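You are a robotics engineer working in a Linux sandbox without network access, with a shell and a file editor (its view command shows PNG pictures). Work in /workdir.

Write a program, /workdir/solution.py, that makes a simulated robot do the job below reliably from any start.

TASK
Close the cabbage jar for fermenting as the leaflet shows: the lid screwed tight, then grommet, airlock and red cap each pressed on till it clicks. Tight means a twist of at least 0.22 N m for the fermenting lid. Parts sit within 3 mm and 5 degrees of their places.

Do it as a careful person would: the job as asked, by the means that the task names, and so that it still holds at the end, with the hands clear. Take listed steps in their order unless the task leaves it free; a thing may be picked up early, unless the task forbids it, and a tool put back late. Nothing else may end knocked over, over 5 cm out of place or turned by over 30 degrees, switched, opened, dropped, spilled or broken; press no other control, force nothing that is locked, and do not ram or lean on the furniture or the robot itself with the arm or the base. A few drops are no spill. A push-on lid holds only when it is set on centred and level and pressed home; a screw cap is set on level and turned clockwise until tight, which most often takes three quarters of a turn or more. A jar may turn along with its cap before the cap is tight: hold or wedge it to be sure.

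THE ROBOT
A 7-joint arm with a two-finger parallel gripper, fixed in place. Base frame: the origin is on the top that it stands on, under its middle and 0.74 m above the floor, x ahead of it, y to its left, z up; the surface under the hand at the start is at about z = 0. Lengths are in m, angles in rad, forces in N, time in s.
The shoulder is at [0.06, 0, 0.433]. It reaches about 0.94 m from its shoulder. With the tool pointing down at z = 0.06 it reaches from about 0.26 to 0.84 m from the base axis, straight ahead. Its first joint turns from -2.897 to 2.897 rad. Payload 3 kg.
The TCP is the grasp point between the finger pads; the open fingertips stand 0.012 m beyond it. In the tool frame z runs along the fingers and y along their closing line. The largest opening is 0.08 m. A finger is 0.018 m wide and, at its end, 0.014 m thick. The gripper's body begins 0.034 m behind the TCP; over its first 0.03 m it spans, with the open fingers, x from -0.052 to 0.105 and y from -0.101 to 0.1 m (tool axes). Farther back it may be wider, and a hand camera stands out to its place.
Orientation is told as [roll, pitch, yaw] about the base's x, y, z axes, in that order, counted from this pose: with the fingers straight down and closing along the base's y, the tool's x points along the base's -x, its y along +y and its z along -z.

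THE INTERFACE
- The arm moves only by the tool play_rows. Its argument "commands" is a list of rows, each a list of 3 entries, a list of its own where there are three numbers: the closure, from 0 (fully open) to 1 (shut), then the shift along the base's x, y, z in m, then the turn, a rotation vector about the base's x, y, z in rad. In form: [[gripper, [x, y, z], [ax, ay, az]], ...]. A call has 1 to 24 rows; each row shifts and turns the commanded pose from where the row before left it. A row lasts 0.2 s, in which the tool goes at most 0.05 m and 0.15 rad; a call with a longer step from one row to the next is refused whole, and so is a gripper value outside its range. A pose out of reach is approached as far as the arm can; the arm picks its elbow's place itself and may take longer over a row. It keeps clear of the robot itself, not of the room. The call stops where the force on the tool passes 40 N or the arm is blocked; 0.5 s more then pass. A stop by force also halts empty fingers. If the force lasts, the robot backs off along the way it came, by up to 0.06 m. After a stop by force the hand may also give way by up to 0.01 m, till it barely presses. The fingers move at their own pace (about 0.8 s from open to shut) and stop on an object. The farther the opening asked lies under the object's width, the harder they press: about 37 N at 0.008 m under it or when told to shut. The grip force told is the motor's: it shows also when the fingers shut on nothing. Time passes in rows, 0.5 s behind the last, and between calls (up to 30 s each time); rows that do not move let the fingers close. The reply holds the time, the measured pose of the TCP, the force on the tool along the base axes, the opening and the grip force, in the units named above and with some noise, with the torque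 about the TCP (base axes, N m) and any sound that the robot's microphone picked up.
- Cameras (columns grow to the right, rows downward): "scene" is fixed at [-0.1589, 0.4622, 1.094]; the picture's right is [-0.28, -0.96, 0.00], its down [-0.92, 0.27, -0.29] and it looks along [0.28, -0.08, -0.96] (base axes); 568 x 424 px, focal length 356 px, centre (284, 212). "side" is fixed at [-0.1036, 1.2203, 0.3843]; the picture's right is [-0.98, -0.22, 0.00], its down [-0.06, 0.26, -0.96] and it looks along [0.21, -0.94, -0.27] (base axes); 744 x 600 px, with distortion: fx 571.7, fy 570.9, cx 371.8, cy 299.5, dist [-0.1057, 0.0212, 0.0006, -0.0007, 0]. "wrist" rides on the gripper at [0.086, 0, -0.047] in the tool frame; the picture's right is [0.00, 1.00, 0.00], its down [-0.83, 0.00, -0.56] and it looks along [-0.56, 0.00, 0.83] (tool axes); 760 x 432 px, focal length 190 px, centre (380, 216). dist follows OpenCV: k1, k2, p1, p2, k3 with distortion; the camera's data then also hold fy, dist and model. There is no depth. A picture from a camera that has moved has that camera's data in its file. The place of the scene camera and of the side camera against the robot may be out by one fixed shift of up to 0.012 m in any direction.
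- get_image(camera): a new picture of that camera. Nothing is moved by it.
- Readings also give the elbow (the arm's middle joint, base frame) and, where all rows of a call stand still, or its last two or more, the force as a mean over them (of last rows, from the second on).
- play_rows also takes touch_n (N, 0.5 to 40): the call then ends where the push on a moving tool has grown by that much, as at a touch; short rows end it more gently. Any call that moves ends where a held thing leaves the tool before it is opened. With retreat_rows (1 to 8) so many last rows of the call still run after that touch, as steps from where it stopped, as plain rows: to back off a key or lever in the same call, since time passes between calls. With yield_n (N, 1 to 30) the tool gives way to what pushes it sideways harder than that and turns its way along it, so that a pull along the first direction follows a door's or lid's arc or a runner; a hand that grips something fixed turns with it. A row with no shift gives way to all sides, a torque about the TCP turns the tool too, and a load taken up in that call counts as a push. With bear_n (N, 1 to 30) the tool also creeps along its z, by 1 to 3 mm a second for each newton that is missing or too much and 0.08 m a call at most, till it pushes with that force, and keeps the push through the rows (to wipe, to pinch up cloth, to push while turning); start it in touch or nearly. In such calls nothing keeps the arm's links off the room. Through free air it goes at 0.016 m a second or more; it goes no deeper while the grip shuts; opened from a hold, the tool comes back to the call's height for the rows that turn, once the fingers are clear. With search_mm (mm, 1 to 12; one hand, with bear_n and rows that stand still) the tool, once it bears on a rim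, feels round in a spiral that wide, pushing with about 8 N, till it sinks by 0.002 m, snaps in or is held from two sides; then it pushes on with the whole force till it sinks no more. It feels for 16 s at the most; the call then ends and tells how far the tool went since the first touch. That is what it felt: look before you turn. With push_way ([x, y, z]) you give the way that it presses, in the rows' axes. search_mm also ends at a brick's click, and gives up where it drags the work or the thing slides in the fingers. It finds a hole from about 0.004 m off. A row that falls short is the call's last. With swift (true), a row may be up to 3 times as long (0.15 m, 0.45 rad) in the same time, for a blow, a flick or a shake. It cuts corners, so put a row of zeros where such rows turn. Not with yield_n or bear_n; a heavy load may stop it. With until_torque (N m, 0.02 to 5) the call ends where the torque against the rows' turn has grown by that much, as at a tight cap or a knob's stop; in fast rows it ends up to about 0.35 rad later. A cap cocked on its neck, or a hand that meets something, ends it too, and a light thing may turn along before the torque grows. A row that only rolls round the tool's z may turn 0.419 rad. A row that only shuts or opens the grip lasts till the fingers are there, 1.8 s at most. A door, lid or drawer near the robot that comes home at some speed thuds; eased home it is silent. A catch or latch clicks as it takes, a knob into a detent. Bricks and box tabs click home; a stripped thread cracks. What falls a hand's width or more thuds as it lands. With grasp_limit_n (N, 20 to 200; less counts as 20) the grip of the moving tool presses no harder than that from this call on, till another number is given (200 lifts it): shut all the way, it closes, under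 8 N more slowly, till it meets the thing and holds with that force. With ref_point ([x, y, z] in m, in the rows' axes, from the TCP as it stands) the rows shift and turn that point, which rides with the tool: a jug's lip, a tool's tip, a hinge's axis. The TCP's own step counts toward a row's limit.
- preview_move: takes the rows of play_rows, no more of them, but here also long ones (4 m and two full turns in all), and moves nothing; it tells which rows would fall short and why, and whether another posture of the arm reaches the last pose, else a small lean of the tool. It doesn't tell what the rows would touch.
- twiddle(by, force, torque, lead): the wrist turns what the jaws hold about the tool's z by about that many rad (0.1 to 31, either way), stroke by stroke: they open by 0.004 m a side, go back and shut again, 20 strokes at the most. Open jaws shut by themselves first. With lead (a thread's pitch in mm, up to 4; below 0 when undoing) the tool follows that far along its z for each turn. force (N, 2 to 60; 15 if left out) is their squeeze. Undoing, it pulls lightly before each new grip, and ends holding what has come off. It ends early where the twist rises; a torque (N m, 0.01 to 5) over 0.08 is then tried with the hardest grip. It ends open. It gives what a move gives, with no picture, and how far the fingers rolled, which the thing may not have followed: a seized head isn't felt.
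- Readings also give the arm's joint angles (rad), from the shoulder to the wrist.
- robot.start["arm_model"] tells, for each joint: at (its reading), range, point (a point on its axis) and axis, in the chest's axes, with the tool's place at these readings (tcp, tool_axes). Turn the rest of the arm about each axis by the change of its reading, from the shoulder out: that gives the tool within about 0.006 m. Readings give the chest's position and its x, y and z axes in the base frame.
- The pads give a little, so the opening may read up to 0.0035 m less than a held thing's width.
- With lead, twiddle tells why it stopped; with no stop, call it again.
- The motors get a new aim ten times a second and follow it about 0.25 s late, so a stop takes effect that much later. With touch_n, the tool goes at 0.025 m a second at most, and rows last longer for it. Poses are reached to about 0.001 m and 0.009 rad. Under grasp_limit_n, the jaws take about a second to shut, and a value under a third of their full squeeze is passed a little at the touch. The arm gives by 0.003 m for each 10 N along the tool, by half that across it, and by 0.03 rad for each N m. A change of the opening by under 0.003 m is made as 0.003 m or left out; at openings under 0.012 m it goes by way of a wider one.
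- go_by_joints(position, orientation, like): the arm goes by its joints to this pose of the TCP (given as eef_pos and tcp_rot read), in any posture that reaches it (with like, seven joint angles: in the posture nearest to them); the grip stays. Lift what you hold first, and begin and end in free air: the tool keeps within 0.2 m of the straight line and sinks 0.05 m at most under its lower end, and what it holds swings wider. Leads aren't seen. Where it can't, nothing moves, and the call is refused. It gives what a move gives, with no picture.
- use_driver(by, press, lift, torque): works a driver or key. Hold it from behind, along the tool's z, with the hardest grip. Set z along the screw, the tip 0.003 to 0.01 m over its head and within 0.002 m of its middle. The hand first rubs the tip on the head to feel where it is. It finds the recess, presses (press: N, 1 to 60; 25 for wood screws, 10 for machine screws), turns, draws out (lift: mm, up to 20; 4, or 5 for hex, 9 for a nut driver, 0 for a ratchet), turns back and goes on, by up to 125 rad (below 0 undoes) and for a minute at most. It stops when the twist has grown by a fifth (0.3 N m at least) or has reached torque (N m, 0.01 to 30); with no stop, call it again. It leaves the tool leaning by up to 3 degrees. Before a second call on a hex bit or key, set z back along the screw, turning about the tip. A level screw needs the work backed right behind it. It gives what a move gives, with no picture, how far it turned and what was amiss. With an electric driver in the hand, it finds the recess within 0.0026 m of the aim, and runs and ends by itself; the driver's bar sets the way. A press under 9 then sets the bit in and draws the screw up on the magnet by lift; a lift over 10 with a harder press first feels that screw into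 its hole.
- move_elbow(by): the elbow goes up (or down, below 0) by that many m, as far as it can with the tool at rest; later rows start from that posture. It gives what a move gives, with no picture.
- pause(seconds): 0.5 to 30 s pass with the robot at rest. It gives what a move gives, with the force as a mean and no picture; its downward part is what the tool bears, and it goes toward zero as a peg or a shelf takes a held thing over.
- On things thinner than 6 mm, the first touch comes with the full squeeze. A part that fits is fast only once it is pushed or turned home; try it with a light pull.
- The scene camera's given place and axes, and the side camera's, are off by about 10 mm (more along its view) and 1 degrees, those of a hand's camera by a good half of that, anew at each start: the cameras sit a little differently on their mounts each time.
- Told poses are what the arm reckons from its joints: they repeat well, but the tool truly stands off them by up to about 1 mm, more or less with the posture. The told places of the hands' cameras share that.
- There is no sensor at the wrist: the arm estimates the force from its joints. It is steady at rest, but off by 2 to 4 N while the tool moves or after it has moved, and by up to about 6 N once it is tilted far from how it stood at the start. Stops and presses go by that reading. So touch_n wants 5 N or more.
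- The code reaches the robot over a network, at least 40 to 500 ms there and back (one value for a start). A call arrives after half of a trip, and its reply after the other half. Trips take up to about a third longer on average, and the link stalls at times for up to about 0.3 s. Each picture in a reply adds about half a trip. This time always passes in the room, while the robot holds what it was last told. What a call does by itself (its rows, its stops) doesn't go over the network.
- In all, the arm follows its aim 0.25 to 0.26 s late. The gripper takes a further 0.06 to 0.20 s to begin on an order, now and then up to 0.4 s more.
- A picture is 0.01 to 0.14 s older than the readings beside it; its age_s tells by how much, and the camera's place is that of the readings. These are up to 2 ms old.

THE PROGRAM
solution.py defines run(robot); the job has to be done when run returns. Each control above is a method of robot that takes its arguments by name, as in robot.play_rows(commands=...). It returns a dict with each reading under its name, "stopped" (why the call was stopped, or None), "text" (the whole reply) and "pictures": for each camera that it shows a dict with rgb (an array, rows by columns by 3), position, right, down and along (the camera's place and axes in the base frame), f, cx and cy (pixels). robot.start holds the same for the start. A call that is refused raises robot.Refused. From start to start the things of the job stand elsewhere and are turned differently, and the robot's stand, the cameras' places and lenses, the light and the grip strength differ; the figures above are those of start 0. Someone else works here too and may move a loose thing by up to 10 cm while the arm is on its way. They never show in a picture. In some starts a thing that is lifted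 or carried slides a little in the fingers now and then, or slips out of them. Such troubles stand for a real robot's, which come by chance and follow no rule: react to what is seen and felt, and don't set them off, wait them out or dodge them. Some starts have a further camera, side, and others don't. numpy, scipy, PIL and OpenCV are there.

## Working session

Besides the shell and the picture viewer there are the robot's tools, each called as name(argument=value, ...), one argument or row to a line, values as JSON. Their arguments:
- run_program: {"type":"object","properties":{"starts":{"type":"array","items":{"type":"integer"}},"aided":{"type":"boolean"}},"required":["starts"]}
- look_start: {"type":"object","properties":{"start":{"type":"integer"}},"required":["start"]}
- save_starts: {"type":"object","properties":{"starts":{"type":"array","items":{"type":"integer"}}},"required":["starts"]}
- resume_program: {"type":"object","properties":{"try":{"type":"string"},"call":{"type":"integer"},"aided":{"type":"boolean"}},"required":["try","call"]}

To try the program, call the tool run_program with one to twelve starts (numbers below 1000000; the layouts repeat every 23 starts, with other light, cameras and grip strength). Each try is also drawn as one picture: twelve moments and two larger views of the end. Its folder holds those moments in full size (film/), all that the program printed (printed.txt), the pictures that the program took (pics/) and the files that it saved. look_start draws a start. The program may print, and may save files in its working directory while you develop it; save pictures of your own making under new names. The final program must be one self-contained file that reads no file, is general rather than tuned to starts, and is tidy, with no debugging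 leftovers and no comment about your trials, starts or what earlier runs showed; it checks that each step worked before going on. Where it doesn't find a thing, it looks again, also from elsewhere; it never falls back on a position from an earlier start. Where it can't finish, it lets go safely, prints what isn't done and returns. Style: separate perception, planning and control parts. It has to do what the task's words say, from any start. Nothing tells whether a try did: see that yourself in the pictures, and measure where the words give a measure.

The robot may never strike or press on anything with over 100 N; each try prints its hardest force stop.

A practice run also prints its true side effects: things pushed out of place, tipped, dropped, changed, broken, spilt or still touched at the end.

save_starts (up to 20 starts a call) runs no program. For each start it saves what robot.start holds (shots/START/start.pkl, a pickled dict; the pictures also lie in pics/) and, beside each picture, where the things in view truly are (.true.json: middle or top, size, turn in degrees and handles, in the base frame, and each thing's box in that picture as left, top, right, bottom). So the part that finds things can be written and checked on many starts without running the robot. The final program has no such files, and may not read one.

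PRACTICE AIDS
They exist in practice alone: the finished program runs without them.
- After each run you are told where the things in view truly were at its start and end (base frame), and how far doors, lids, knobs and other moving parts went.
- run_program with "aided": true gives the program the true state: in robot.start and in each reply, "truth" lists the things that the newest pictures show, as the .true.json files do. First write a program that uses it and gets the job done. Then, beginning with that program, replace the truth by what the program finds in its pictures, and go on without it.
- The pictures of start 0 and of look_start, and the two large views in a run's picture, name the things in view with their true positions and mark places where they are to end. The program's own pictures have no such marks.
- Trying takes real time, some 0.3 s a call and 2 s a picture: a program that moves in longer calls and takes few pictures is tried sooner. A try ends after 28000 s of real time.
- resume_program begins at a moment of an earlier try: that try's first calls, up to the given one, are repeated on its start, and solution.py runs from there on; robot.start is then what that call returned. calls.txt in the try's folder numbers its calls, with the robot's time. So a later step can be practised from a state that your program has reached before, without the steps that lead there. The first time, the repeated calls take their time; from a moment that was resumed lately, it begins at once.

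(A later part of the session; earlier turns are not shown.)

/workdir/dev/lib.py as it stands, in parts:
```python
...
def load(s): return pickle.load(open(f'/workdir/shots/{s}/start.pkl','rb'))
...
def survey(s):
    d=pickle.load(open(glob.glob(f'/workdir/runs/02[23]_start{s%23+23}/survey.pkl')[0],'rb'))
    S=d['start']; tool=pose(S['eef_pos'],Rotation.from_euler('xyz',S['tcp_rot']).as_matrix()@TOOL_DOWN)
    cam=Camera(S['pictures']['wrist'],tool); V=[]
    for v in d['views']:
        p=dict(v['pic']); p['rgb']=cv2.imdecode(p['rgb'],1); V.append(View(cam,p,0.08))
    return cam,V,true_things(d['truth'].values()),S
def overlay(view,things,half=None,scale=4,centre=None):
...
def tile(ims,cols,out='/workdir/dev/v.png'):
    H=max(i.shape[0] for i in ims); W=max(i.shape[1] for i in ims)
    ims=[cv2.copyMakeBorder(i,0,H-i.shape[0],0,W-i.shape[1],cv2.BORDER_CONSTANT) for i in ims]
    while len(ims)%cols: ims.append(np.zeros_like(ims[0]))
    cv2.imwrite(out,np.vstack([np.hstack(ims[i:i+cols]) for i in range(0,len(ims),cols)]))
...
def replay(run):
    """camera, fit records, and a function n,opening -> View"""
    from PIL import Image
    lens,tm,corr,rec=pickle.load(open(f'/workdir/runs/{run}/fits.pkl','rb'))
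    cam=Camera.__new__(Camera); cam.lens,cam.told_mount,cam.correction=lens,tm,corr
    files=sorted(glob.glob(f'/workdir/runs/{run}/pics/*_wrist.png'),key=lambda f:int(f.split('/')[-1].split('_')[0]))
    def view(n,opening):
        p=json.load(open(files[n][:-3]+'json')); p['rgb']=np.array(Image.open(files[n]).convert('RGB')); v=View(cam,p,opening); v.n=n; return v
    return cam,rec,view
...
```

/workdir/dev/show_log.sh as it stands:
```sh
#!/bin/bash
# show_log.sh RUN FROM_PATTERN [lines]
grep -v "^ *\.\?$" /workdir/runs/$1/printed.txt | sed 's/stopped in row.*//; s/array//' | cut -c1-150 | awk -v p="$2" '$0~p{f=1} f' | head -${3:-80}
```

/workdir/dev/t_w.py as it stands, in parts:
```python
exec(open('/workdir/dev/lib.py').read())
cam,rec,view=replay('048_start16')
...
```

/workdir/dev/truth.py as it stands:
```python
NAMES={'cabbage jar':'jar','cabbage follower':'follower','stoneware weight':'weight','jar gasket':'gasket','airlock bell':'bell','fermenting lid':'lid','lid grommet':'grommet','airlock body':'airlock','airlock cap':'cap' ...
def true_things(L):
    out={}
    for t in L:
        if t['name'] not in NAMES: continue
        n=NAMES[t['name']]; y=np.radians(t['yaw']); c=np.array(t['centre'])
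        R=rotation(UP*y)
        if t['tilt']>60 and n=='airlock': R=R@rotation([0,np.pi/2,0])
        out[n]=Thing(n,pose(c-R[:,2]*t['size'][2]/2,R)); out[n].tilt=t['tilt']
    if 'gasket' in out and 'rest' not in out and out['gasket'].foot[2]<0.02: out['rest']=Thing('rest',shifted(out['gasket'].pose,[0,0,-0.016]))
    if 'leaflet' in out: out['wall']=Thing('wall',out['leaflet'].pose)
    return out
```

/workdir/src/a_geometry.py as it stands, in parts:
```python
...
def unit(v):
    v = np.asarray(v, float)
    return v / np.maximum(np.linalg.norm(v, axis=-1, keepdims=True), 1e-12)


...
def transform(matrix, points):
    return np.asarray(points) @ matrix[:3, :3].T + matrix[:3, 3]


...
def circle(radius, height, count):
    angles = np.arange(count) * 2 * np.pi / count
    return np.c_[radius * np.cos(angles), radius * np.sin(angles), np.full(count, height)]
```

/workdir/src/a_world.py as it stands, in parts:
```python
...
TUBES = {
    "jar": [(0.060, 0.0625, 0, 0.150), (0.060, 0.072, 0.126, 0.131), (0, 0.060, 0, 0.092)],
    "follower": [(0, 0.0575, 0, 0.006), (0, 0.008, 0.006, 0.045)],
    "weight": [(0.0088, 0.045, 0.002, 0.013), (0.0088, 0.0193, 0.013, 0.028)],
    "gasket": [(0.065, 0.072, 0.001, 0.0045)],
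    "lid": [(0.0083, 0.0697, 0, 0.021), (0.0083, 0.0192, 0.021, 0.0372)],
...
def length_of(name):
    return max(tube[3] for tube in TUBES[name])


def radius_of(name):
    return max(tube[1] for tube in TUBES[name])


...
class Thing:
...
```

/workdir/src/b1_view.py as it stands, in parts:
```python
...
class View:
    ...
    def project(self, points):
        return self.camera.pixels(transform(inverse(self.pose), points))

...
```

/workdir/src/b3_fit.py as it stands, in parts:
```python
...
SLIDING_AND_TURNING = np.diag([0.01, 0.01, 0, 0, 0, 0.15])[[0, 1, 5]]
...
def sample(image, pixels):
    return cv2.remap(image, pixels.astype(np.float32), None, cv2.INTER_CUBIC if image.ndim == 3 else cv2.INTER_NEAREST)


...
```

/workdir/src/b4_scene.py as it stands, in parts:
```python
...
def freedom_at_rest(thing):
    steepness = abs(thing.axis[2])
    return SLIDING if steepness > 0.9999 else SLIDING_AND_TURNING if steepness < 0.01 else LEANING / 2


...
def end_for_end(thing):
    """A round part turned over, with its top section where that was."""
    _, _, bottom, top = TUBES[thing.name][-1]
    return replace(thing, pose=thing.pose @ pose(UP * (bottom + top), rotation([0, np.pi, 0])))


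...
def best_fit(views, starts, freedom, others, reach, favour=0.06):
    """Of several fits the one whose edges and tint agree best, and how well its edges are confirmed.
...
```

```bash
cd /workdir; dev/show_log.sh 056_start13 "pic 127" 62; echo; dev/show_log.sh 056_start1 "cap: FORCED" 50 | grep -v "  stop t"
```

```text
  pic 127 fallen cap (([0.399, 0.219, 0.021]), 'err [0.4 0.4 0. ] tilt 90/90')
  pic 131 fallen cap (([0.399, 0.22 , 0.022]), 'err [0.3 1.4 0.8] tilt 90/90')
  pic 131 rim 0.54
  right way err [0.3 1.4 0.8] tilt 90/90
take cap t 1481.3 [0.3991 0.2198 0.0608]
  pic 132 fit cap 1 conf 0.88 moved [-0.3 -0.9  0. ] err [0.  0.5 0.8] tilt 90/90 w 0.0619
  pic 133 fit cap 1 conf 0.60 moved [-0.5  0.4  0. ] err [-0.5  0.8  0.8] tilt 90/90 w 0.0409
set_on_jar cap t 1524.9 [0.3971 0.207  0.0956]
  pic 134 fit cap 1 conf 0.88 moved [4.5 0.7 1.6] err [5.3 1.6 0.7] tilt 0/1 w 0.0407
  pic 134 stack airlock conf [0.71] moved [-2.8 -0.3  0. ] err [-1.3  0.4  0. ] tilt 0/0
  pic 135 fit cap 1 conf 0.90 moved [ 1.2  0.5 -0.2] err [6.8 2.4 0.7] tilt 0/1 w 0.0407
  pic 135 stack airlock conf [0.66] moved [0.2 0.7 0. ] err [-1.1  1.2  0. ] tilt 0/0
   stop t 1558.0 [0.5065, -0.013, 0.2584] [2.6, 2.7, 0.2] 
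   stop t 1565.9 [0.5073, -0.0134, 0.258] [3.1, 1.1, 1.7] 
   stop t 1573.6 [0.5072, -0.0121, 0.2576] [4.5, 3.2, 2.5] 
   stop t 1580.7 [0.5054, -0.0122, 0.2567] [3.3, 1.7, 1.2] 
   stop t 1588.6 [0.5053, -0.0127, 0.2563] [5.0, 2.4, 2.3] 
   stop t 1596.9 [0.5056, -0.0138, 0.2567] [4.7, 1.3, 2.5] 
   stop t 1604.9 [0.507, -0.0144, 0.2574] [3.7, 3.4, 2.3] 
cap: it caught on an edge
recover cap t 1606.0 [ 0.5067 -0.0156  0.2618]
find_jar_again cap t 1608.8 [ 0.5065 -0.0155  0.3119]
  pic 137 stack airlock conf [0.84] moved [ 1.6 -1.1  0. ] err [0.5 0.1 0. ] tilt 0/0
set_on_jar cap t 1625.5 [ 0.5078 -0.0117  0.3046]
  pic 138 fit cap 1 conf 0.64 moved [2.8 0.2 1.6] err [9.4 2.3 2.6] tilt 0/8 w 0.0407
  pic 138 stack airlock conf [0.67] moved [-1.5  0.5  0. ] err [-0.9  0.6  0. ] tilt 0/0
  pic 139 fit cap 1 conf 0.69 moved [ 1.   0.4 -0.3] err [11.1  2.1  2.3] tilt 0/8 w 0.0407
  pic 139 stack airlock conf [0.67] moved [-0.4  0.4  0. ] err [-1.3  1.   0. ] tilt 0/0
   stop t 1646.4 [0.5027, -0.0142, 0.2581] [4.5, 0.5, 3.2] 
   stop t 1653.7 [0.5042, -0.0137, 0.2578] [3.3, 1.9, 2.8] 
   stop t 1658.6 [0.5043, -0.0123, 0.2572] [2.4, 1.6, 3.4] 
   stop t 1665.9 [0.502, -0.0131, 0.2573] [5.2, 2.7, 4.3] 
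   stop t 1670.9 [0.5018, -0.0137, 0.2575] [4.9, 1.9, 1.9] 
   stop t 1678.7 [0.5023, -0.0155, 0.2579] [3.6, 3.3, 2.4] 
   stop t 1684.2 [0.5039, -0.016, 0.258] [4.0, 0.4, 1.6] 
cap: it caught on an edge
recover cap t 1685.3 [ 0.5033 -0.0157  0.2632]
set_down t 1688.0 [ 0.5034 -0.0156  0.3126]
cap: the arm finds no way there
recover cap t 1688.0 [ 0.5034 -0.0156  0.3126]
set_down t 1691.1 [ 0.5031 -0.0158  0.3624]
cap: the arm finds no way there
recover cap t 1691.1 [ 0.5031 -0.0158  0.3624]
set_down t 1694.1 [ 0.5029 -0.0157  0.4127]
cap: the arm finds no way there
recover cap t 1694.1 [ 0.5029 -0.0157  0.4127]
set_down t 1697.2 [ 0.5033 -0.0158  0.4623]
cap: the arm finds no way there
Stopped: the cap did not get to its place. Not done: cap.
withdraw t 1697.2 [ 0.5033 -0.0158  0.4623]
set_down t 1700.2 [ 0.5031 -0.0158  0.513 ]
   stop t 1720.9 [0.5041, -0.0156, 0.258] [4.0, 1.9, 4.0] 
let_go t 1720.9 [ 0.5041 -0.0156  0.258 ]
   HEARD thud t 1722.2 [0.503, -0.0155, 0.2579] [4.2, 2.4, 0.7]
   HEARD thud t 1725.9 [0.5028, -0.0162, 0.3279] [3.9, 2.1, -0.1]
pics 139 calls 897

cap: FORCED DROP
recover cap t 1506.5 [0.5219 0.0795 0.1378]
find_again cap t 1510.7 [0.5215 0.0794 0.1878]
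  pic 136 fallen cap (([0.543, 0.081, 0.001]), 'err [ 0.8  0.8 -5.4] tilt 9/180')
  pic 139 fallen cap (([0.542, 0.08 , 0.006]), 'err [0.5 0.5 0. ] tilt 0/180')
  pic 137 rim 0.51
  right way err [0.5 0.5 1. ] tilt 180/180
take cap t 1554.3 [0.543  0.081  0.0718]
  pic 140 fit cap 1 conf 0.84 moved [-1.  -0.6  0. ] err [-0.5 -0.1  1. ] tilt 180/180 w 0.0540
  pic 141 fit cap 1 conf 0.71 moved [ 0.3 -0.4  0. ] err [-0.3  0.5  1. ] tilt 180/180 w 0.0409
set_down t 1584.5 [0.5445 0.0798 0.089 ]
  pic 142 fit cap 1 conf 0.87 moved [0.7 0.7 0.3] err [ 1.5  1.3 -0. ] tilt 96/96 w 0.0409
let_go t 1602.4 [ 0.4673 -0.1143  0.0249]
find_again cap t 1607.1 [ 0.4665 -0.1146  0.0958]
  pic 145 fallen cap (([ 0.458, -0.119,  0.021]), 'err [1.2 0.5 0. ] tilt 90/90')
  pic 149 fallen cap (([ 0.458, -0.12 ,  0.022]), 'err [0.9 0.4 0.8] tilt 90/90')
  pic 149 rim 0.37
  right way err [0.9 0.4 0.8] tilt 90/90
take cap t 1645.9 [ 0.4583 -0.1195  0.0609]
  pic 150 fit cap 1 conf 0.75 moved [ 0.1 -0.   0. ] err [1.  0.3 0.8] tilt 90/90 w 0.0619
  pic 151 fit cap 1 conf 0.56 moved [-1.  -0.4  0. ] err [-1.   1.  -0.2] tilt 90/90 w 0.0403
set_on_jar cap t 1680.3 [ 0.4673 -0.1123  0.0964]
  pic 152 fit cap 1 conf 0.77 moved [1.8 1.9 0.6] err [3.  0.6 0.4] tilt 0/180 w 0.0401
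  pic 152 stack airlock conf [0.72] moved [-0.7 -0.5  0. ] err [ 0.2 -0.7  0. ] tilt 0/0
  pic 153 fit cap 1 conf 0.84 moved [ 0.9  0.4 -0.2] err [3.7 0.9 0.7] tilt 0/180 w 0.0401
  pic 153 stack airlock conf [0.64] moved [0.1 0.2 0. ] err [ 0.3 -0.6  0. ] tilt 0/0
cap: it caught on an edge
recover cap t 1742.8 [0.3824 0.2538 0.2643]
find_jar_again cap t 1745.5 [0.3817 0.2537 0.3145]
  pic 155 stack airlock conf [0.89] moved [0.8 1.2 0. ] err [1.1 0.6 0. ] tilt 0/0
set_on_jar cap t 1762.0 [0.3822 0.2535 0.3049]
  pic 156 fit cap 1 conf 0.72 moved [-0.3 -0.   0.1] err [4.1 1.7 0.2] tilt 0/180 w 0.0401
  pic 156 stack airlock conf [0.7] moved [-0.8 -1.2  0. ] err [ 0.3 -0.5  0. ] tilt 0/0
  pic 157 fit cap 1 conf 0.74 moved [0.2 0.2 0. ] err [3.3 1.4 0. ] tilt 0/180 w 0.0401
  pic 157 stack airlock conf [0.66] moved [-0.1  0.1  0. ] err [ 0.1 -0.4  0. ] tilt 0/0
```

```bash
cd /workdir; cat > /tmp/o.py <<'E'
exec(open('/workdir/dev/lib.py').read())
ims=[]
for run,ns in (('056_start1',[149,150,151,152]),('056_start13',[113,131,133,134])):
    cam,rec,view=replay(run)
    for n in ns:
        rs=[r for r in rec if r['things'][0][0]=='cap' and max(v[0] for v in r['views'])>=n]
        r=rs[0]; v=view(n,r['views'][0][1] if r['views'][0][0]==n else 0.08); t=Thing('cap',r['out'][0])
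        if r['views'][0][0]!=n: t=best_fit([v],[t],SLIDING_AND_TURNING,[],0.002)[0]
        ims.append(overlay(v,[t],75,3))
tile(ims,4)
E
python3 /tmp/o.py
```

```text
(no output)
```

View /workdir/dev/v.png

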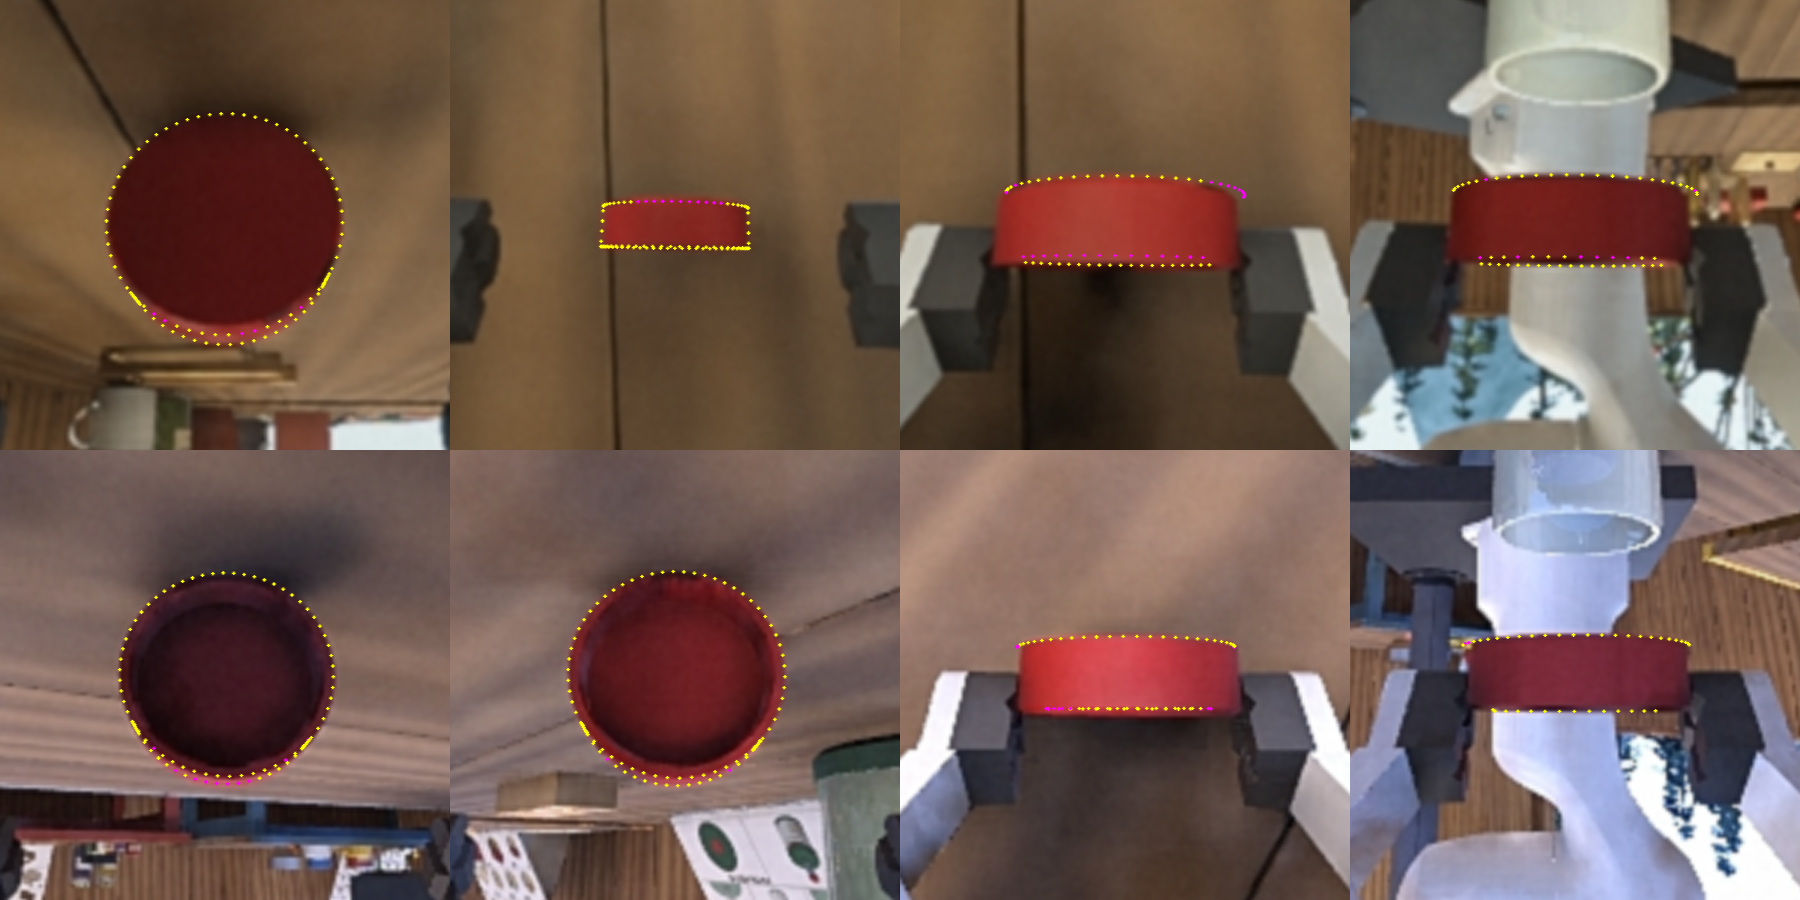

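```bash
cd /workdir; cat > /tmp/m.py <<'E'
exec(open('/workdir/dev/lib.py').read())
np.set_printoptions(precision=2,suppress=True,linewidth=200)
for s in range(23):
    T={}
    for f in glob.glob(f'/workdir/shots/{s}/pics/*.true.json'):
        for t in json.load(open(f))['things']: T[t['name']]=t
    try:
        d=pickle.load(open(glob.glob(f'/workdir/runs/02[23]_start{s+23}/survey.pkl')[0],'rb'))
        for t in d['truth'].values(): T.setdefault(t['name'],t)
    except Exception as e: print(e)
    o=[]
    for n,t in T.items():
        if n in NAMES: continue
        c=np.array(t['centre']); ds=sorted((np.linalg.norm((c-u['centre'])[:2]),NAMES[m]) for m,u in T.items() if m in NAMES and NAMES[m] in TUBES)
        if ds[0][0]<0.35: o.append('%s %s size %s -> %s %.2f'%(n,c,np.array(t['size']),ds[0][1],ds[0][0]))
    print(s,' | '.join(o))
E
python3 /tmp/m.py; dev/show_log.sh 056_start16 "airlock: FORCED" 14
```

```text
0 
1 
2 
3 
4 
5 
6 
7 
8 
9 
10 enamel mug [0.01 0.34 0.04] size [0.12 0.09 0.08] -> gasket 0.26
11 
12 
13 
14 
15 
16 
17 
18 
19 
20 
21 
22 
airlock: FORCED DROP
recover airlock t 951.3 [0.5659 0.0478 0.1443]
find_again airlock t 955.1 [0.5662 0.0478 0.194 ]
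  pic 88 fallen airlock None
  pic 96 fallen airlock (([0.625, 0.219, 0.018]), 'err [-0.3 -0.8 -0.2] tilt 90/90')
  pic 99 fallen airlock None
take airlock t 1024.9 [0.6247 0.2191 0.0853]
  pic 100 fit airlock 2 conf 0.16 moved [ 1.8 -2.7  0. ] err [53.4 79.5 -0.2] tilt 90/90 w 0.0557
airlock: it is not where it was
recover airlock t 1038.5 [0.6026 0.2339 0.0893]
find_again airlock t 1042.5 [0.6023 0.2336 0.1392]
  pic 103 fallen airlock (([0.573, 0.136, 0.018]), 'err [-0.4 -0.7 -0.2] tilt 90/90')
  pic 106 fallen airlock (([0.573, 0.137, 0.018]), 'err [-0.1 -0.4 -0.2] tilt 90/90')
take airlock t 1071.7 [0.5728 0.1361 0.0854]
```

View /workdir/runs/056_start16/film.png

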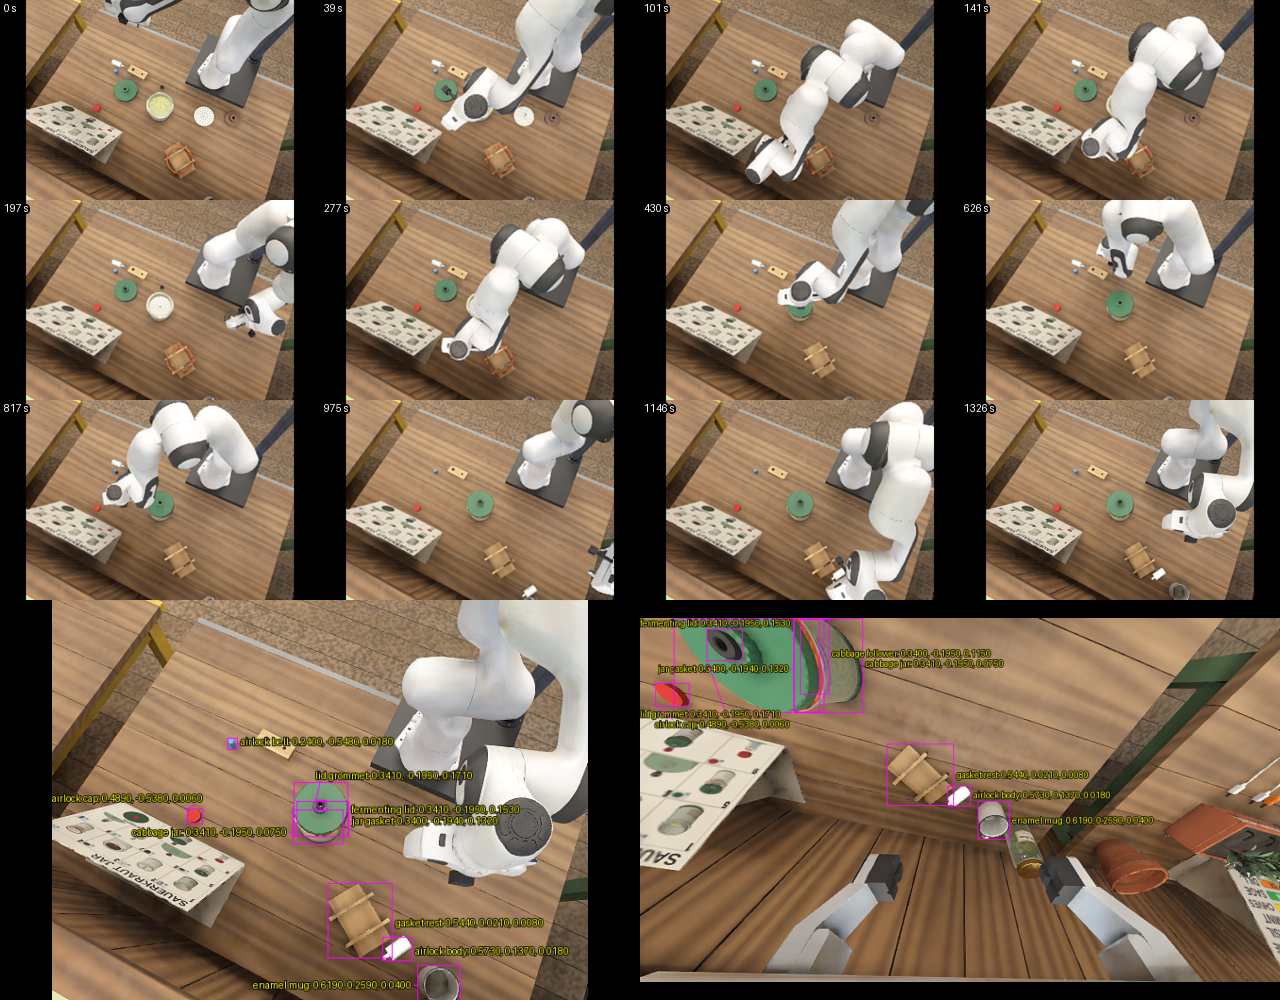

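```bash
cd /workdir; dev/show_log.sh 056_start15 "bell: FORCED" 62 | cut -c1-120; echo; dev/show_log.sh 056_start16 "grommet: FORCED" 24; dev/show_log.sh 056_start3 "grommet: FORCED" 42 | cut -c1-120
```

```text
bell: FORCED DROP
recover bell t 1108.7 [0.3725 0.0377 0.1506]
find_again bell t 1112.7 [0.3728 0.0376 0.2009]
  pic 86 fallen bell (([0.457, 0.138, 0.01 ]), 'err [0.9 0.1 0.3] tilt 90/89')
  pic 89 fallen bell (([0.457, 0.138, 0.01 ]), 'err [1.1 0.2 0.3] tilt 90/89')
  right way err [1.4 0.6 0.3] tilt 90/89
take bell t 1147.9 [0.4568 0.1381 0.1506]
  pic 90 fit bell 1 conf 0.76 moved [0.2 0.2 0. ] err [1.6 0.7 0.3] tilt 90/89 w 0.0470
  pic 91 fit bell 1 conf 0.55 moved [4.4 5.8 0. ] err [ 9.  -2.5  0.3] tilt 90/89 w 0.0200
set_down t 1188.6 [0.4495 0.1286 0.0871]
  pic 92 fit bell 1 conf 0.57 moved [ 0.1  0.9 -0.2] err [ 3.9 -7.1  1. ] tilt 90/85 w 0.0199
let_go t 1213.0 [0.5797 0.0197 0.017 ]
find_again bell t 1218.1 [0.5792 0.0199 0.0873]
  pic 95 fallen bell (([0.598, 0.025, 0.01 ]), 'err [ 0.5 -0.6  0.3] tilt 90/90')
  pic 99 fallen bell (([0.598, 0.025, 0.01 ]), 'err [ 0.  -0.5  0.3] tilt 90/90')
  pic 99 rim 0.59
  right way err [ 0.5 -0.3  0.3] tilt 90/90
take bell t 1273.7 [0.5986 0.0255 0.0502]
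  pic 100 fit bell 1 conf 0.75 moved [ 0.8 -0.1  0. ] err [ 1.3 -0.3  0.3] tilt 90/90 w 0.0405
  pic 101 fit bell 1 conf 0.78 moved [0.2 0.4 0. ] err [ 1.5  0.  -0.7] tilt 90/90 w 0.0192
set_on_jar bell t 1310.1 [0.5943 0.0242 0.0859]
  pic 102 fit bell 1 conf 0.83 moved [0.8 0.3 1.9] err [ 1.  -1.1 -0.5] tilt 0/0 w 0.0192
  pic 102 stack airlock conf [0.71] moved [1.2 0.9 0. ] err [ 0.6 -0.7  0. ] tilt 0/0
  pic 103 fit bell 1 conf 0.82 moved [-0.1  0.1 -0.3] err [ 1.5 -0.5 -0.7] tilt 0/0 w 0.0193
  pic 103 stack airlock conf [0.65] moved [-0.1  0.3  0. ] err [ 0.5 -0.4  0. ] tilt 0/0
   stop t 1332.8 [0.4091, 0.2373, 0.2488] [0.7, 1.4, -0.3] 
   stop t 1339.1 [0.4106, 0.237, 0.2488] [0.9, 0.2, -0.8] 
   stop t 1348.6 [0.41, 0.2381, 0.2491] [0.7, 0.6, 0.6] 
   stop t 1358.4 [0.4077, 0.238, 0.2489] [0.7, -0.7, -0.8] 
   stop t 1368.1 [0.4071, 0.2368, 0.2489] [1.6, 0.7, 0.1] 
   stop t 1378.0 [0.4076, 0.2354, 0.2489] [1.6, -0.5, 0.5] 
   stop t 1387.9 [0.4096, 0.2358, 0.2489] [1.7, 1.9, 0.0] 
bell: it caught on an edge
recover bell t 1389.2 [0.4097 0.2357 0.2539]
find_jar_again bell t 1392.1 [0.4093 0.2355 0.3034]
  pic 105 stack airlock conf [0.57] moved [0.7 0.2 0. ] err [ 1.2 -0.2  0. ] tilt 0/0
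set_on_jar bell t 1406.2 [0.4055 0.234  0.2851]
  pic 106 fit bell 1 conf 0.85 moved [ 0.1 -0.1 -0.3] err [ 1.  -0.4 -0.2] tilt 0/1 w 0.0190
  pic 106 stack airlock conf [0.73] moved [-0.6 -0.6  0. ] err [ 0.6 -0.9  0. ] tilt 0/0
  pic 107 fit bell 1 conf 0.84 moved [-0.3 -0.3  0.4] err [ 1.4 -1.  -0.8] tilt 0/1 w 0.0190
  pic 107 stack airlock conf [0.65] moved [-0.1  0.1  0. ] err [ 0.5 -0.8  0. ] tilt 0/0
   stop t 1426.1 [0.4096, 0.2376, 0.2486] [1.3, -0.7, -1.1] 
   stop t 1435.9 [0.4104, 0.2366, 0.2487] [2.2, 1.0, -0.9] 
   stop t 1445.6 [0.4096, 0.2384, 0.2489] [1.6, -0.3, -1.3] 
   stop t 1455.4 [0.4086, 0.2386, 0.2488] [2.3, -0.5, 0.9] 
   stop t 1464.8 [0.4074, 0.2373, 0.2489] [1.7, 2.0, -0.4] 
   stop t 1474.4 [0.4089, 0.2351, 0.2487] [0.0, 1.8, 0.6] 
   stop t 1484.0 [0.4096, 0.2358, 0.2488] [1.1, 0.0, 0.5] 
bell: it caught on an edge
recover bell t 1485.0 [0.4096 0.2358 0.2535]
set_down t 1487.9 [0.4092 0.2358 0.3039]
  pic 108 fit bell 1 conf 0.79 moved [1.  0.6 0.2] err [ 0.7 -0.1  0.6] tilt 90/90 w 0.0190
   stop t 1505.8 [0.5163, -0.0801, 0.0156] [0.8, 0.1, 0.4] 
let_go t 1505.8 [ 0.5163 -0.0801  0.0156]
find_again bell t 1510.9 [ 0.5159 -0.0798  0.0861]
  pic 111 fallen bell (([ 0.521, -0.079,  0.01 ]), 'err [ 1.1 -0.8  0.3] tilt 90/89')
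  pic 115 fallen bell (([ 0.521, -0.079,  0.01 ]), 'err [ 0.8 -0.5  0.3] tilt 90/89')
  pic 115 rim 0.47
  right way err [ 0.8 -0.5  0.3] tilt 90/89
take bell t 1563.2 [ 0.5212 -0.0788  0.0504]
  pic 116 fit bell 1 conf 0.76 moved [ 0.2 -0.5  0. ] err [ 1.  -1.   0.3] tilt 90/89 w 0.0410
  pic 117 fit bell 1 conf 0.76 moved [0.3 0.5 0. ] err [ 1.3 -0.5  0.3] tilt 90/89 w 0.0197

grommet: FORCED DROP
recover grommet t 576.5 [ 0.1582 -0.4365  0.1436]
find_again grommet t 580.1 [ 0.158  -0.4366  0.1934]
  pic 58 fallen grommet (([ 0.088, -0.341,  0.009]), 'err [-0.7  0.2 -0.1] tilt 180/180')
  pic 61 fallen grommet (([ 0.089, -0.341,  0.011]), 'err [-0.2 -0.2  2.3] tilt 179/180')
take grommet t 625.6 [ 0.0902 -0.3492  0.0716]
  pic 62 fit grommet 1 conf 0.73 moved [-0.  -0.1 -0.6] err [-0.3 -0.3  1.8] tilt 180/180 w 0.0373
   stop t 653.9 [0.0882, -0.3438, 0.0257] [0.3, -2.6, -0.8] 
   stop t 654.5 [0.0882, -0.3438, 0.0258] [0.3, -2.5, 0.0] 
grommet: it has slipped out of the fingers
recover grommet t 654.5 [ 0.0882 -0.3438  0.0258]
set_on_jar grommet t 657.1 [ 0.0883 -0.3437  0.0756]
grommet: the arm finds no way there
recover grommet t 657.1 [ 0.0883 -0.3437  0.0756]
find_again grommet t 660.7 [ 0.0885 -0.3438  0.1258]
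  pic 65 fallen grommet (([ 0.087, -0.343,  0.009]), 'err [-0.7 -0.6 -0.1] tilt 180/180')
  pic 68 fallen grommet (([ 0.088, -0.342,  0.011]), 'err [-0.5 -0.4  2.1] tilt 179/180')
take grommet t 703.2 [ 0.0888 -0.3489  0.0715]
  pic 69 fit grommet 1 conf 0.76 moved [ 0.  -0.1 -0.5] err [-0.5 -0.5  1.6] tilt 180/180 w 0.0368
  pic 70 fit grommet 1 conf 0.39 moved [-2.7  2.6  0. ] err [-3.2  3.   0.8] tilt 180/180 w 0.0117
  pic 70 fit grommet 8 conf 0.39 moved [-2.7  2.6  0. ] err [-3.2  3.   0.8] tilt 180/180 w 0.0117
set_down t 737.7 [ 0.0874 -0.3448  0.0952]
  pic 71 fit grommet 1 conf 0.58 moved [-0.6 -0.4  9.6] err [-2.2 -3.6  6.3] tilt 101/101 w 0.0117
   stop t 761.8 [0.369, -0.3973, 0.0158] [2.1, -0.7, 1.4] 
grommet: FORCED DROP
recover grommet t 518.6 [0.4246 0.324  0.1409]
find_again grommet t 522.5 [0.4249 0.3243 0.1904]
  pic 49 fallen grommet (([0.491, 0.309, 0.012]), 'err [-0.9 -1.2  0.5] tilt 90/90')
  pic 52 fallen grommet (([0.491, 0.309, 0.012]), 'err [-1.1 -1.3  0.5] tilt 90/90')
take grommet t 568.0 [0.4908 0.3086 0.075 ]
  pic 53 fit grommet 1 conf 0.79 moved [ 0.2 -0.2  0. ] err [-0.9 -1.5  0.5] tilt 90/90 w 0.0365
  pic 54 fit grommet 1 conf 0.52 moved [-0.1 -0.3  0. ] err [-1.1 -1.7  0.5] tilt 90/90 w 0.0187
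set_down t 595.1 [0.4933 0.3139 0.0895]
  pic 55 fit grommet 1 conf 0.58 moved [ 0.9 -0.1 -0.4] err [-0.8 -0.9 -0.2] tilt 89/90 w 0.0187
let_go t 609.6 [0.4247 0.3239 0.0185]
find_again grommet t 614.4 [0.4249 0.3236 0.0886]
  pic 58 fallen grommet (([0.42 , 0.32 , 0.012]), 'err [-1.8 -1.3  0.5] tilt 90/90')
  pic 61 fallen grommet (([0.42 , 0.32 , 0.012]), 'err [-1.5 -1.1  0.5] tilt 90/90')
take grommet t 652.3 [0.42   0.3196 0.075 ]
  pic 62 fit grommet 1 conf 0.79 moved [0.1 0.2 0. ] err [-1.5 -0.9  0.5] tilt 90/90 w 0.0371
  pic 63 fit grommet 1 conf 0.61 moved [-0.2  0.7  0. ] err [-1.7 -1.2  0.5] tilt 90/90 w 0.0191
set_down t 680.5 [0.4259 0.3246 0.0898]
  pic 64 fit grommet 1 conf 0.62 moved [-0.3  0.   0.3] err [-1.5 -1.   0.6] tilt 90/90 w 0.0191
let_go t 693.8 [0.4257 0.3244 0.0188]
find_again grommet t 698.5 [0.4248 0.3249 0.0889]
  pic 67 fallen grommet (([0.42 , 0.319, 0.012]), 'err [-0.8 -1.8  0.5] tilt 90/90')
  pic 70 fallen grommet (([0.42 , 0.319, 0.012]), 'err [-1.  -1.6  0.5] tilt 90/90')
take grommet t 736.2 [0.4203 0.3194 0.0751]
  pic 71 fit grommet 1 conf 0.79 moved [-0.  -0.1  0. ] err [-1.  -1.6  0.5] tilt 90/90 w 0.0375
   stop t 758.1 [0.4265, 0.3237, 0.0191] [-0.2, -1.9, 0.6] 
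  pic 72 fit grommet 1 conf 0.62 moved [ 0.5 -0.   0. ] err [-1.4 -1.7  0.5] tilt 90/90 w 0.0178
set_down t 763.1 [0.4263 0.3235 0.0898]
  pic 73 fit grommet 1 conf 0.62 moved [-0.2 -0.3  0.2] err [-2.1 -1.1  1. ] tilt 90/90 w 0.0178
   stop t 776.4 [0.4253, 0.325, 0.0188] [-1.0, -1.9, 0.2] 
let_go t 776.4 [0.4253 0.325  0.0188]
find_again grommet t 781.1 [0.4252 0.3248 0.0896]
  pic 76 fallen grommet (([0.42 , 0.32 , 0.012]), 'err [-1.4 -1.4  0.5] tilt 90/90')
  pic 79 fallen grommet (([0.42 , 0.32 , 0.012]), 'err [-1.2 -1.2  0.5] tilt 90/90')
grommet: no hold on it suits the jar
recover grommet t 818.8 [0.4197 0.3196 0.0751]
find_again grommet t 828.2 [0.4196 0.3193 0.1243]
  pic 82 fallen grommet (([0.419, 0.32 , 0.012]), 'err [-1.5 -1.4  0.5] tilt 90/90')
  pic 85 fallen grommet (([0.42 , 0.32 , 0.012]), 'err [-1.3 -1.1  0.5] tilt 90/90')
take grommet t 866.5 [0.4196 0.3197 0.0751]
  pic 86 fit grommet 1 conf 0.78 moved [ 0.1 -0.1  0. ] err [-1.2 -1.2  0.5] tilt 90/90 w 0.0375
  pic 87 fit grommet 1 conf 0.58 moved [ 0.2 -0.1  0. ] err [-1.  -1.3  0.5] tilt 90/90 w 0.0178
```

```bash
cd /workdir; cat > /tmp/b9.py <<'E'
exec(open('/workdir/dev/lib.py').read())
import os,glob,re
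def rim(view,thing):
    rings=np.array([circle(share*radius_of(thing.name),length_of(thing.name),24) for share in np.linspace(0.2,0.9,15)])
    light=np.log(sample(view.rgb,view.project(transform(thing.pose,rings))).max(2)+12)
    return '%.2f/%.2f/%.2f(%.1f)'%(np.median(np.ptp(light[:11],axis=0)),np.median(np.ptp(light[:13],axis=0)),np.median(np.ptp(light,axis=0)),facing(view,thing))
def facing(view,thing): return unit(view.eye-thing.foot-thing.axis*length_of(thing.name))@thing.axis
for run in sorted(glob.glob('runs/056*')):
    cam,rec,view=replay(run[5:]); L=open(run+'/printed.txt').read()
    for m in re.finditer(r'pic (\d+) fallen (cap|bell) \(array\(\[(.*?)\]\).*tilt (\d+)/(\d+).*\n(.*rim.*\n)*  right way',L):
        n=int(m[1]); name=m[2]; prev=int(re.findall(r'pic (\d+) fallen',L[:m.start()])[-1])
        V=[view(k,0.08) for k in range(prev+1,n+1)]; c=np.array(eval(m[3]))
        r=[r for r in rec if r['things'][0][0]==name and r['views'][0][0]>n][0]; t=Thing(name,r['things'][0][1])
        t=best_fit(V,[t],freedom_at_rest(t),[],0.001)[0]
        print(run[5:],n,name,m[5],'top',[rim(v,t) for v in V if facing(v,t)>0.5],'foot',[rim(v,end_for_end(t)) for v in V if facing(v,end_for_end(t))>0.5])
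for name in ('cap','bell'):
  o=[]
  for run in sorted(os.listdir('runs')):
    if run<'048' or run[:3] in('052','055') or not os.path.exists(f'runs/{run}/fits.pkl'): continue
    cam,rec,view=replay(run)
    rs=[r for r in rec if r['things'][0][0]==name and len(r['views'])==1 and r['out'][0][2,3]<0.05]
    if len(rs)>1: o.append(rim(view(*rs[0]['views'][0]),Thing(name,rs[0]['out'][0])))
  print(name,'closed',' '.join(o))
E
python3 /tmp/b9.py
```

```text
056_start1 115 bell 90 top [] foot []
056_start1 125 bell 89 top ['0.04/0.10/0.17(0.9)'] foot []
056_start1 139 cap 180 top [] foot ['0.24/0.47/0.56(0.9)', '0.32/0.45/0.50(0.9)', '0.34/0.46/0.48(0.9)']
056_start1 149 cap 90 top [] foot ['0.05/0.06/0.07(0.9)']
056_start1 165 cap 90 top [] foot ['0.38/0.52/0.55(0.9)']
056_start1 175 cap 90 top [] foot ['0.38/0.44/0.50(0.9)']Traceback (most recent call last):
  File "/tmp/b9.py", line 13, in <module>
    r=[r for r in rec if r['things'][0][0]==name and r['views'][0][0]>n][0]; t=Thing(name,r['things'][0][1])
      ~~~~~~~~~~~~~~~~~~~~~~~~~~~~~~~~~~~~~~~~~~~~~~~~~~~~~~~~~~~~~~~~~~^^^
IndexError: list index out of range
```

```bash
cd /workdir; sed -i "s/        r=\[r for r in rec if r\['things'\]\[0\]\[0\]==name and r\['views'\]\[0\]\[0\]>n\]\[0\]; t=/        r=[r for r in rec if r['things'][0][0]==name and r['views'][0][0]>n]\n        if not r or r[0]['views'][0][0]>n+1: continue\n        r=r[0]; t=/" /tmp/b9.py; python3 /tmp/b9.py
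```

```text
056_start1 115 bell 90 top [] foot []
056_start1 125 bell 89 top ['0.04/0.10/0.17(0.9)'] foot []
056_start1 139 cap 180 top [] foot ['0.24/0.47/0.56(0.9)', '0.32/0.45/0.50(0.9)', '0.34/0.46/0.48(0.9)']
056_start1 149 cap 90 top [] foot ['0.05/0.06/0.07(0.9)']
056_start1 165 cap 90 top [] foot ['0.38/0.52/0.55(0.9)']
056_start1 175 cap 90 top [] foot ['0.38/0.44/0.50(0.9)']
056_start13 89 bell 0 top ['0.01/0.02/0.09(0.8)', '0.02/0.04/0.10(0.8)', '0.01/0.02/0.21(0.8)'] foot []
056_start13 103 cap 180 top [] foot ['0.24/0.36/0.44(0.9)', '0.31/0.46/0.46(0.9)', '0.34/0.45/0.51(0.9)']
056_start13 113 cap 90 top [] foot ['0.46/0.50/0.53(0.9)']
056_start13 121 cap 180 top [] foot ['0.24/0.35/0.38(0.9)', '0.30/0.41/0.49(0.9)', '0.34/0.48/0.53(0.9)']
056_start13 131 cap 90 top [] foot ['0.29/0.41/0.41(0.9)']
056_start15 89 bell 89 top [] foot []
056_start15 99 bell 90 top [] foot ['0.24/0.48/0.74(0.9)']
056_start15 115 bell 89 top [] foot ['0.26/0.46/0.63(0.9)']
056_start15 129 cap 0 top ['0.01/0.01/0.03(0.9)', '0.01/0.01/0.02(0.9)', '0.01/0.01/0.02(0.9)'] foot []
056_start3 132 bell 90 top [] foot ['0.33/0.56/0.83(0.9)']
cap closed 0.01/0.01/0.02(0.8) 0.01/0.01/0.03(0.8) 0.01/0.02/0.03(0.8) 0.01/0.01/0.02(0.9) 0.01/0.02/0.03(0.8) 0.02/0.02/0.04(0.8) 0.01/0.01/0.02(0.8) 0.01/0.01/0.03(0.8) 0.02/0.02/0.03(0.8) 0.02/0.02/0.03(0.8) 0.02/0.02/0.03(0.9) 0.01/0.02/0.03(0.8) 0.02/0.02/0.03(0.9) 0.01/0.01/0.03(0.7) 0.01/0.01/0.03(0.8)
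bell closed 0.01/0.02/0.15(0.9) 0.01/0.02/0.08(0.6) 0.01/0.03/0.11(0.8) 0.03/0.03/0.03(0.8) 0.03/0.07/0.13(0.8) 0.02/0.05/0.17(0.9) 0.01/0.02/0.10(0.9) 0.01/0.02/0.07(0.8) 0.02/0.03/0.15(0.8) 0.01/0.03/0.17(0.8) 0.02/0.04/0.16(0.8) 0.01/0.02/0.07(0.8) 0.02/0.03/0.09(0.8) 0.02/0.03/0.10(0.8) 0.01/0.03/0.08(0.7) 0.01/0.02/0.09(0.8)
```

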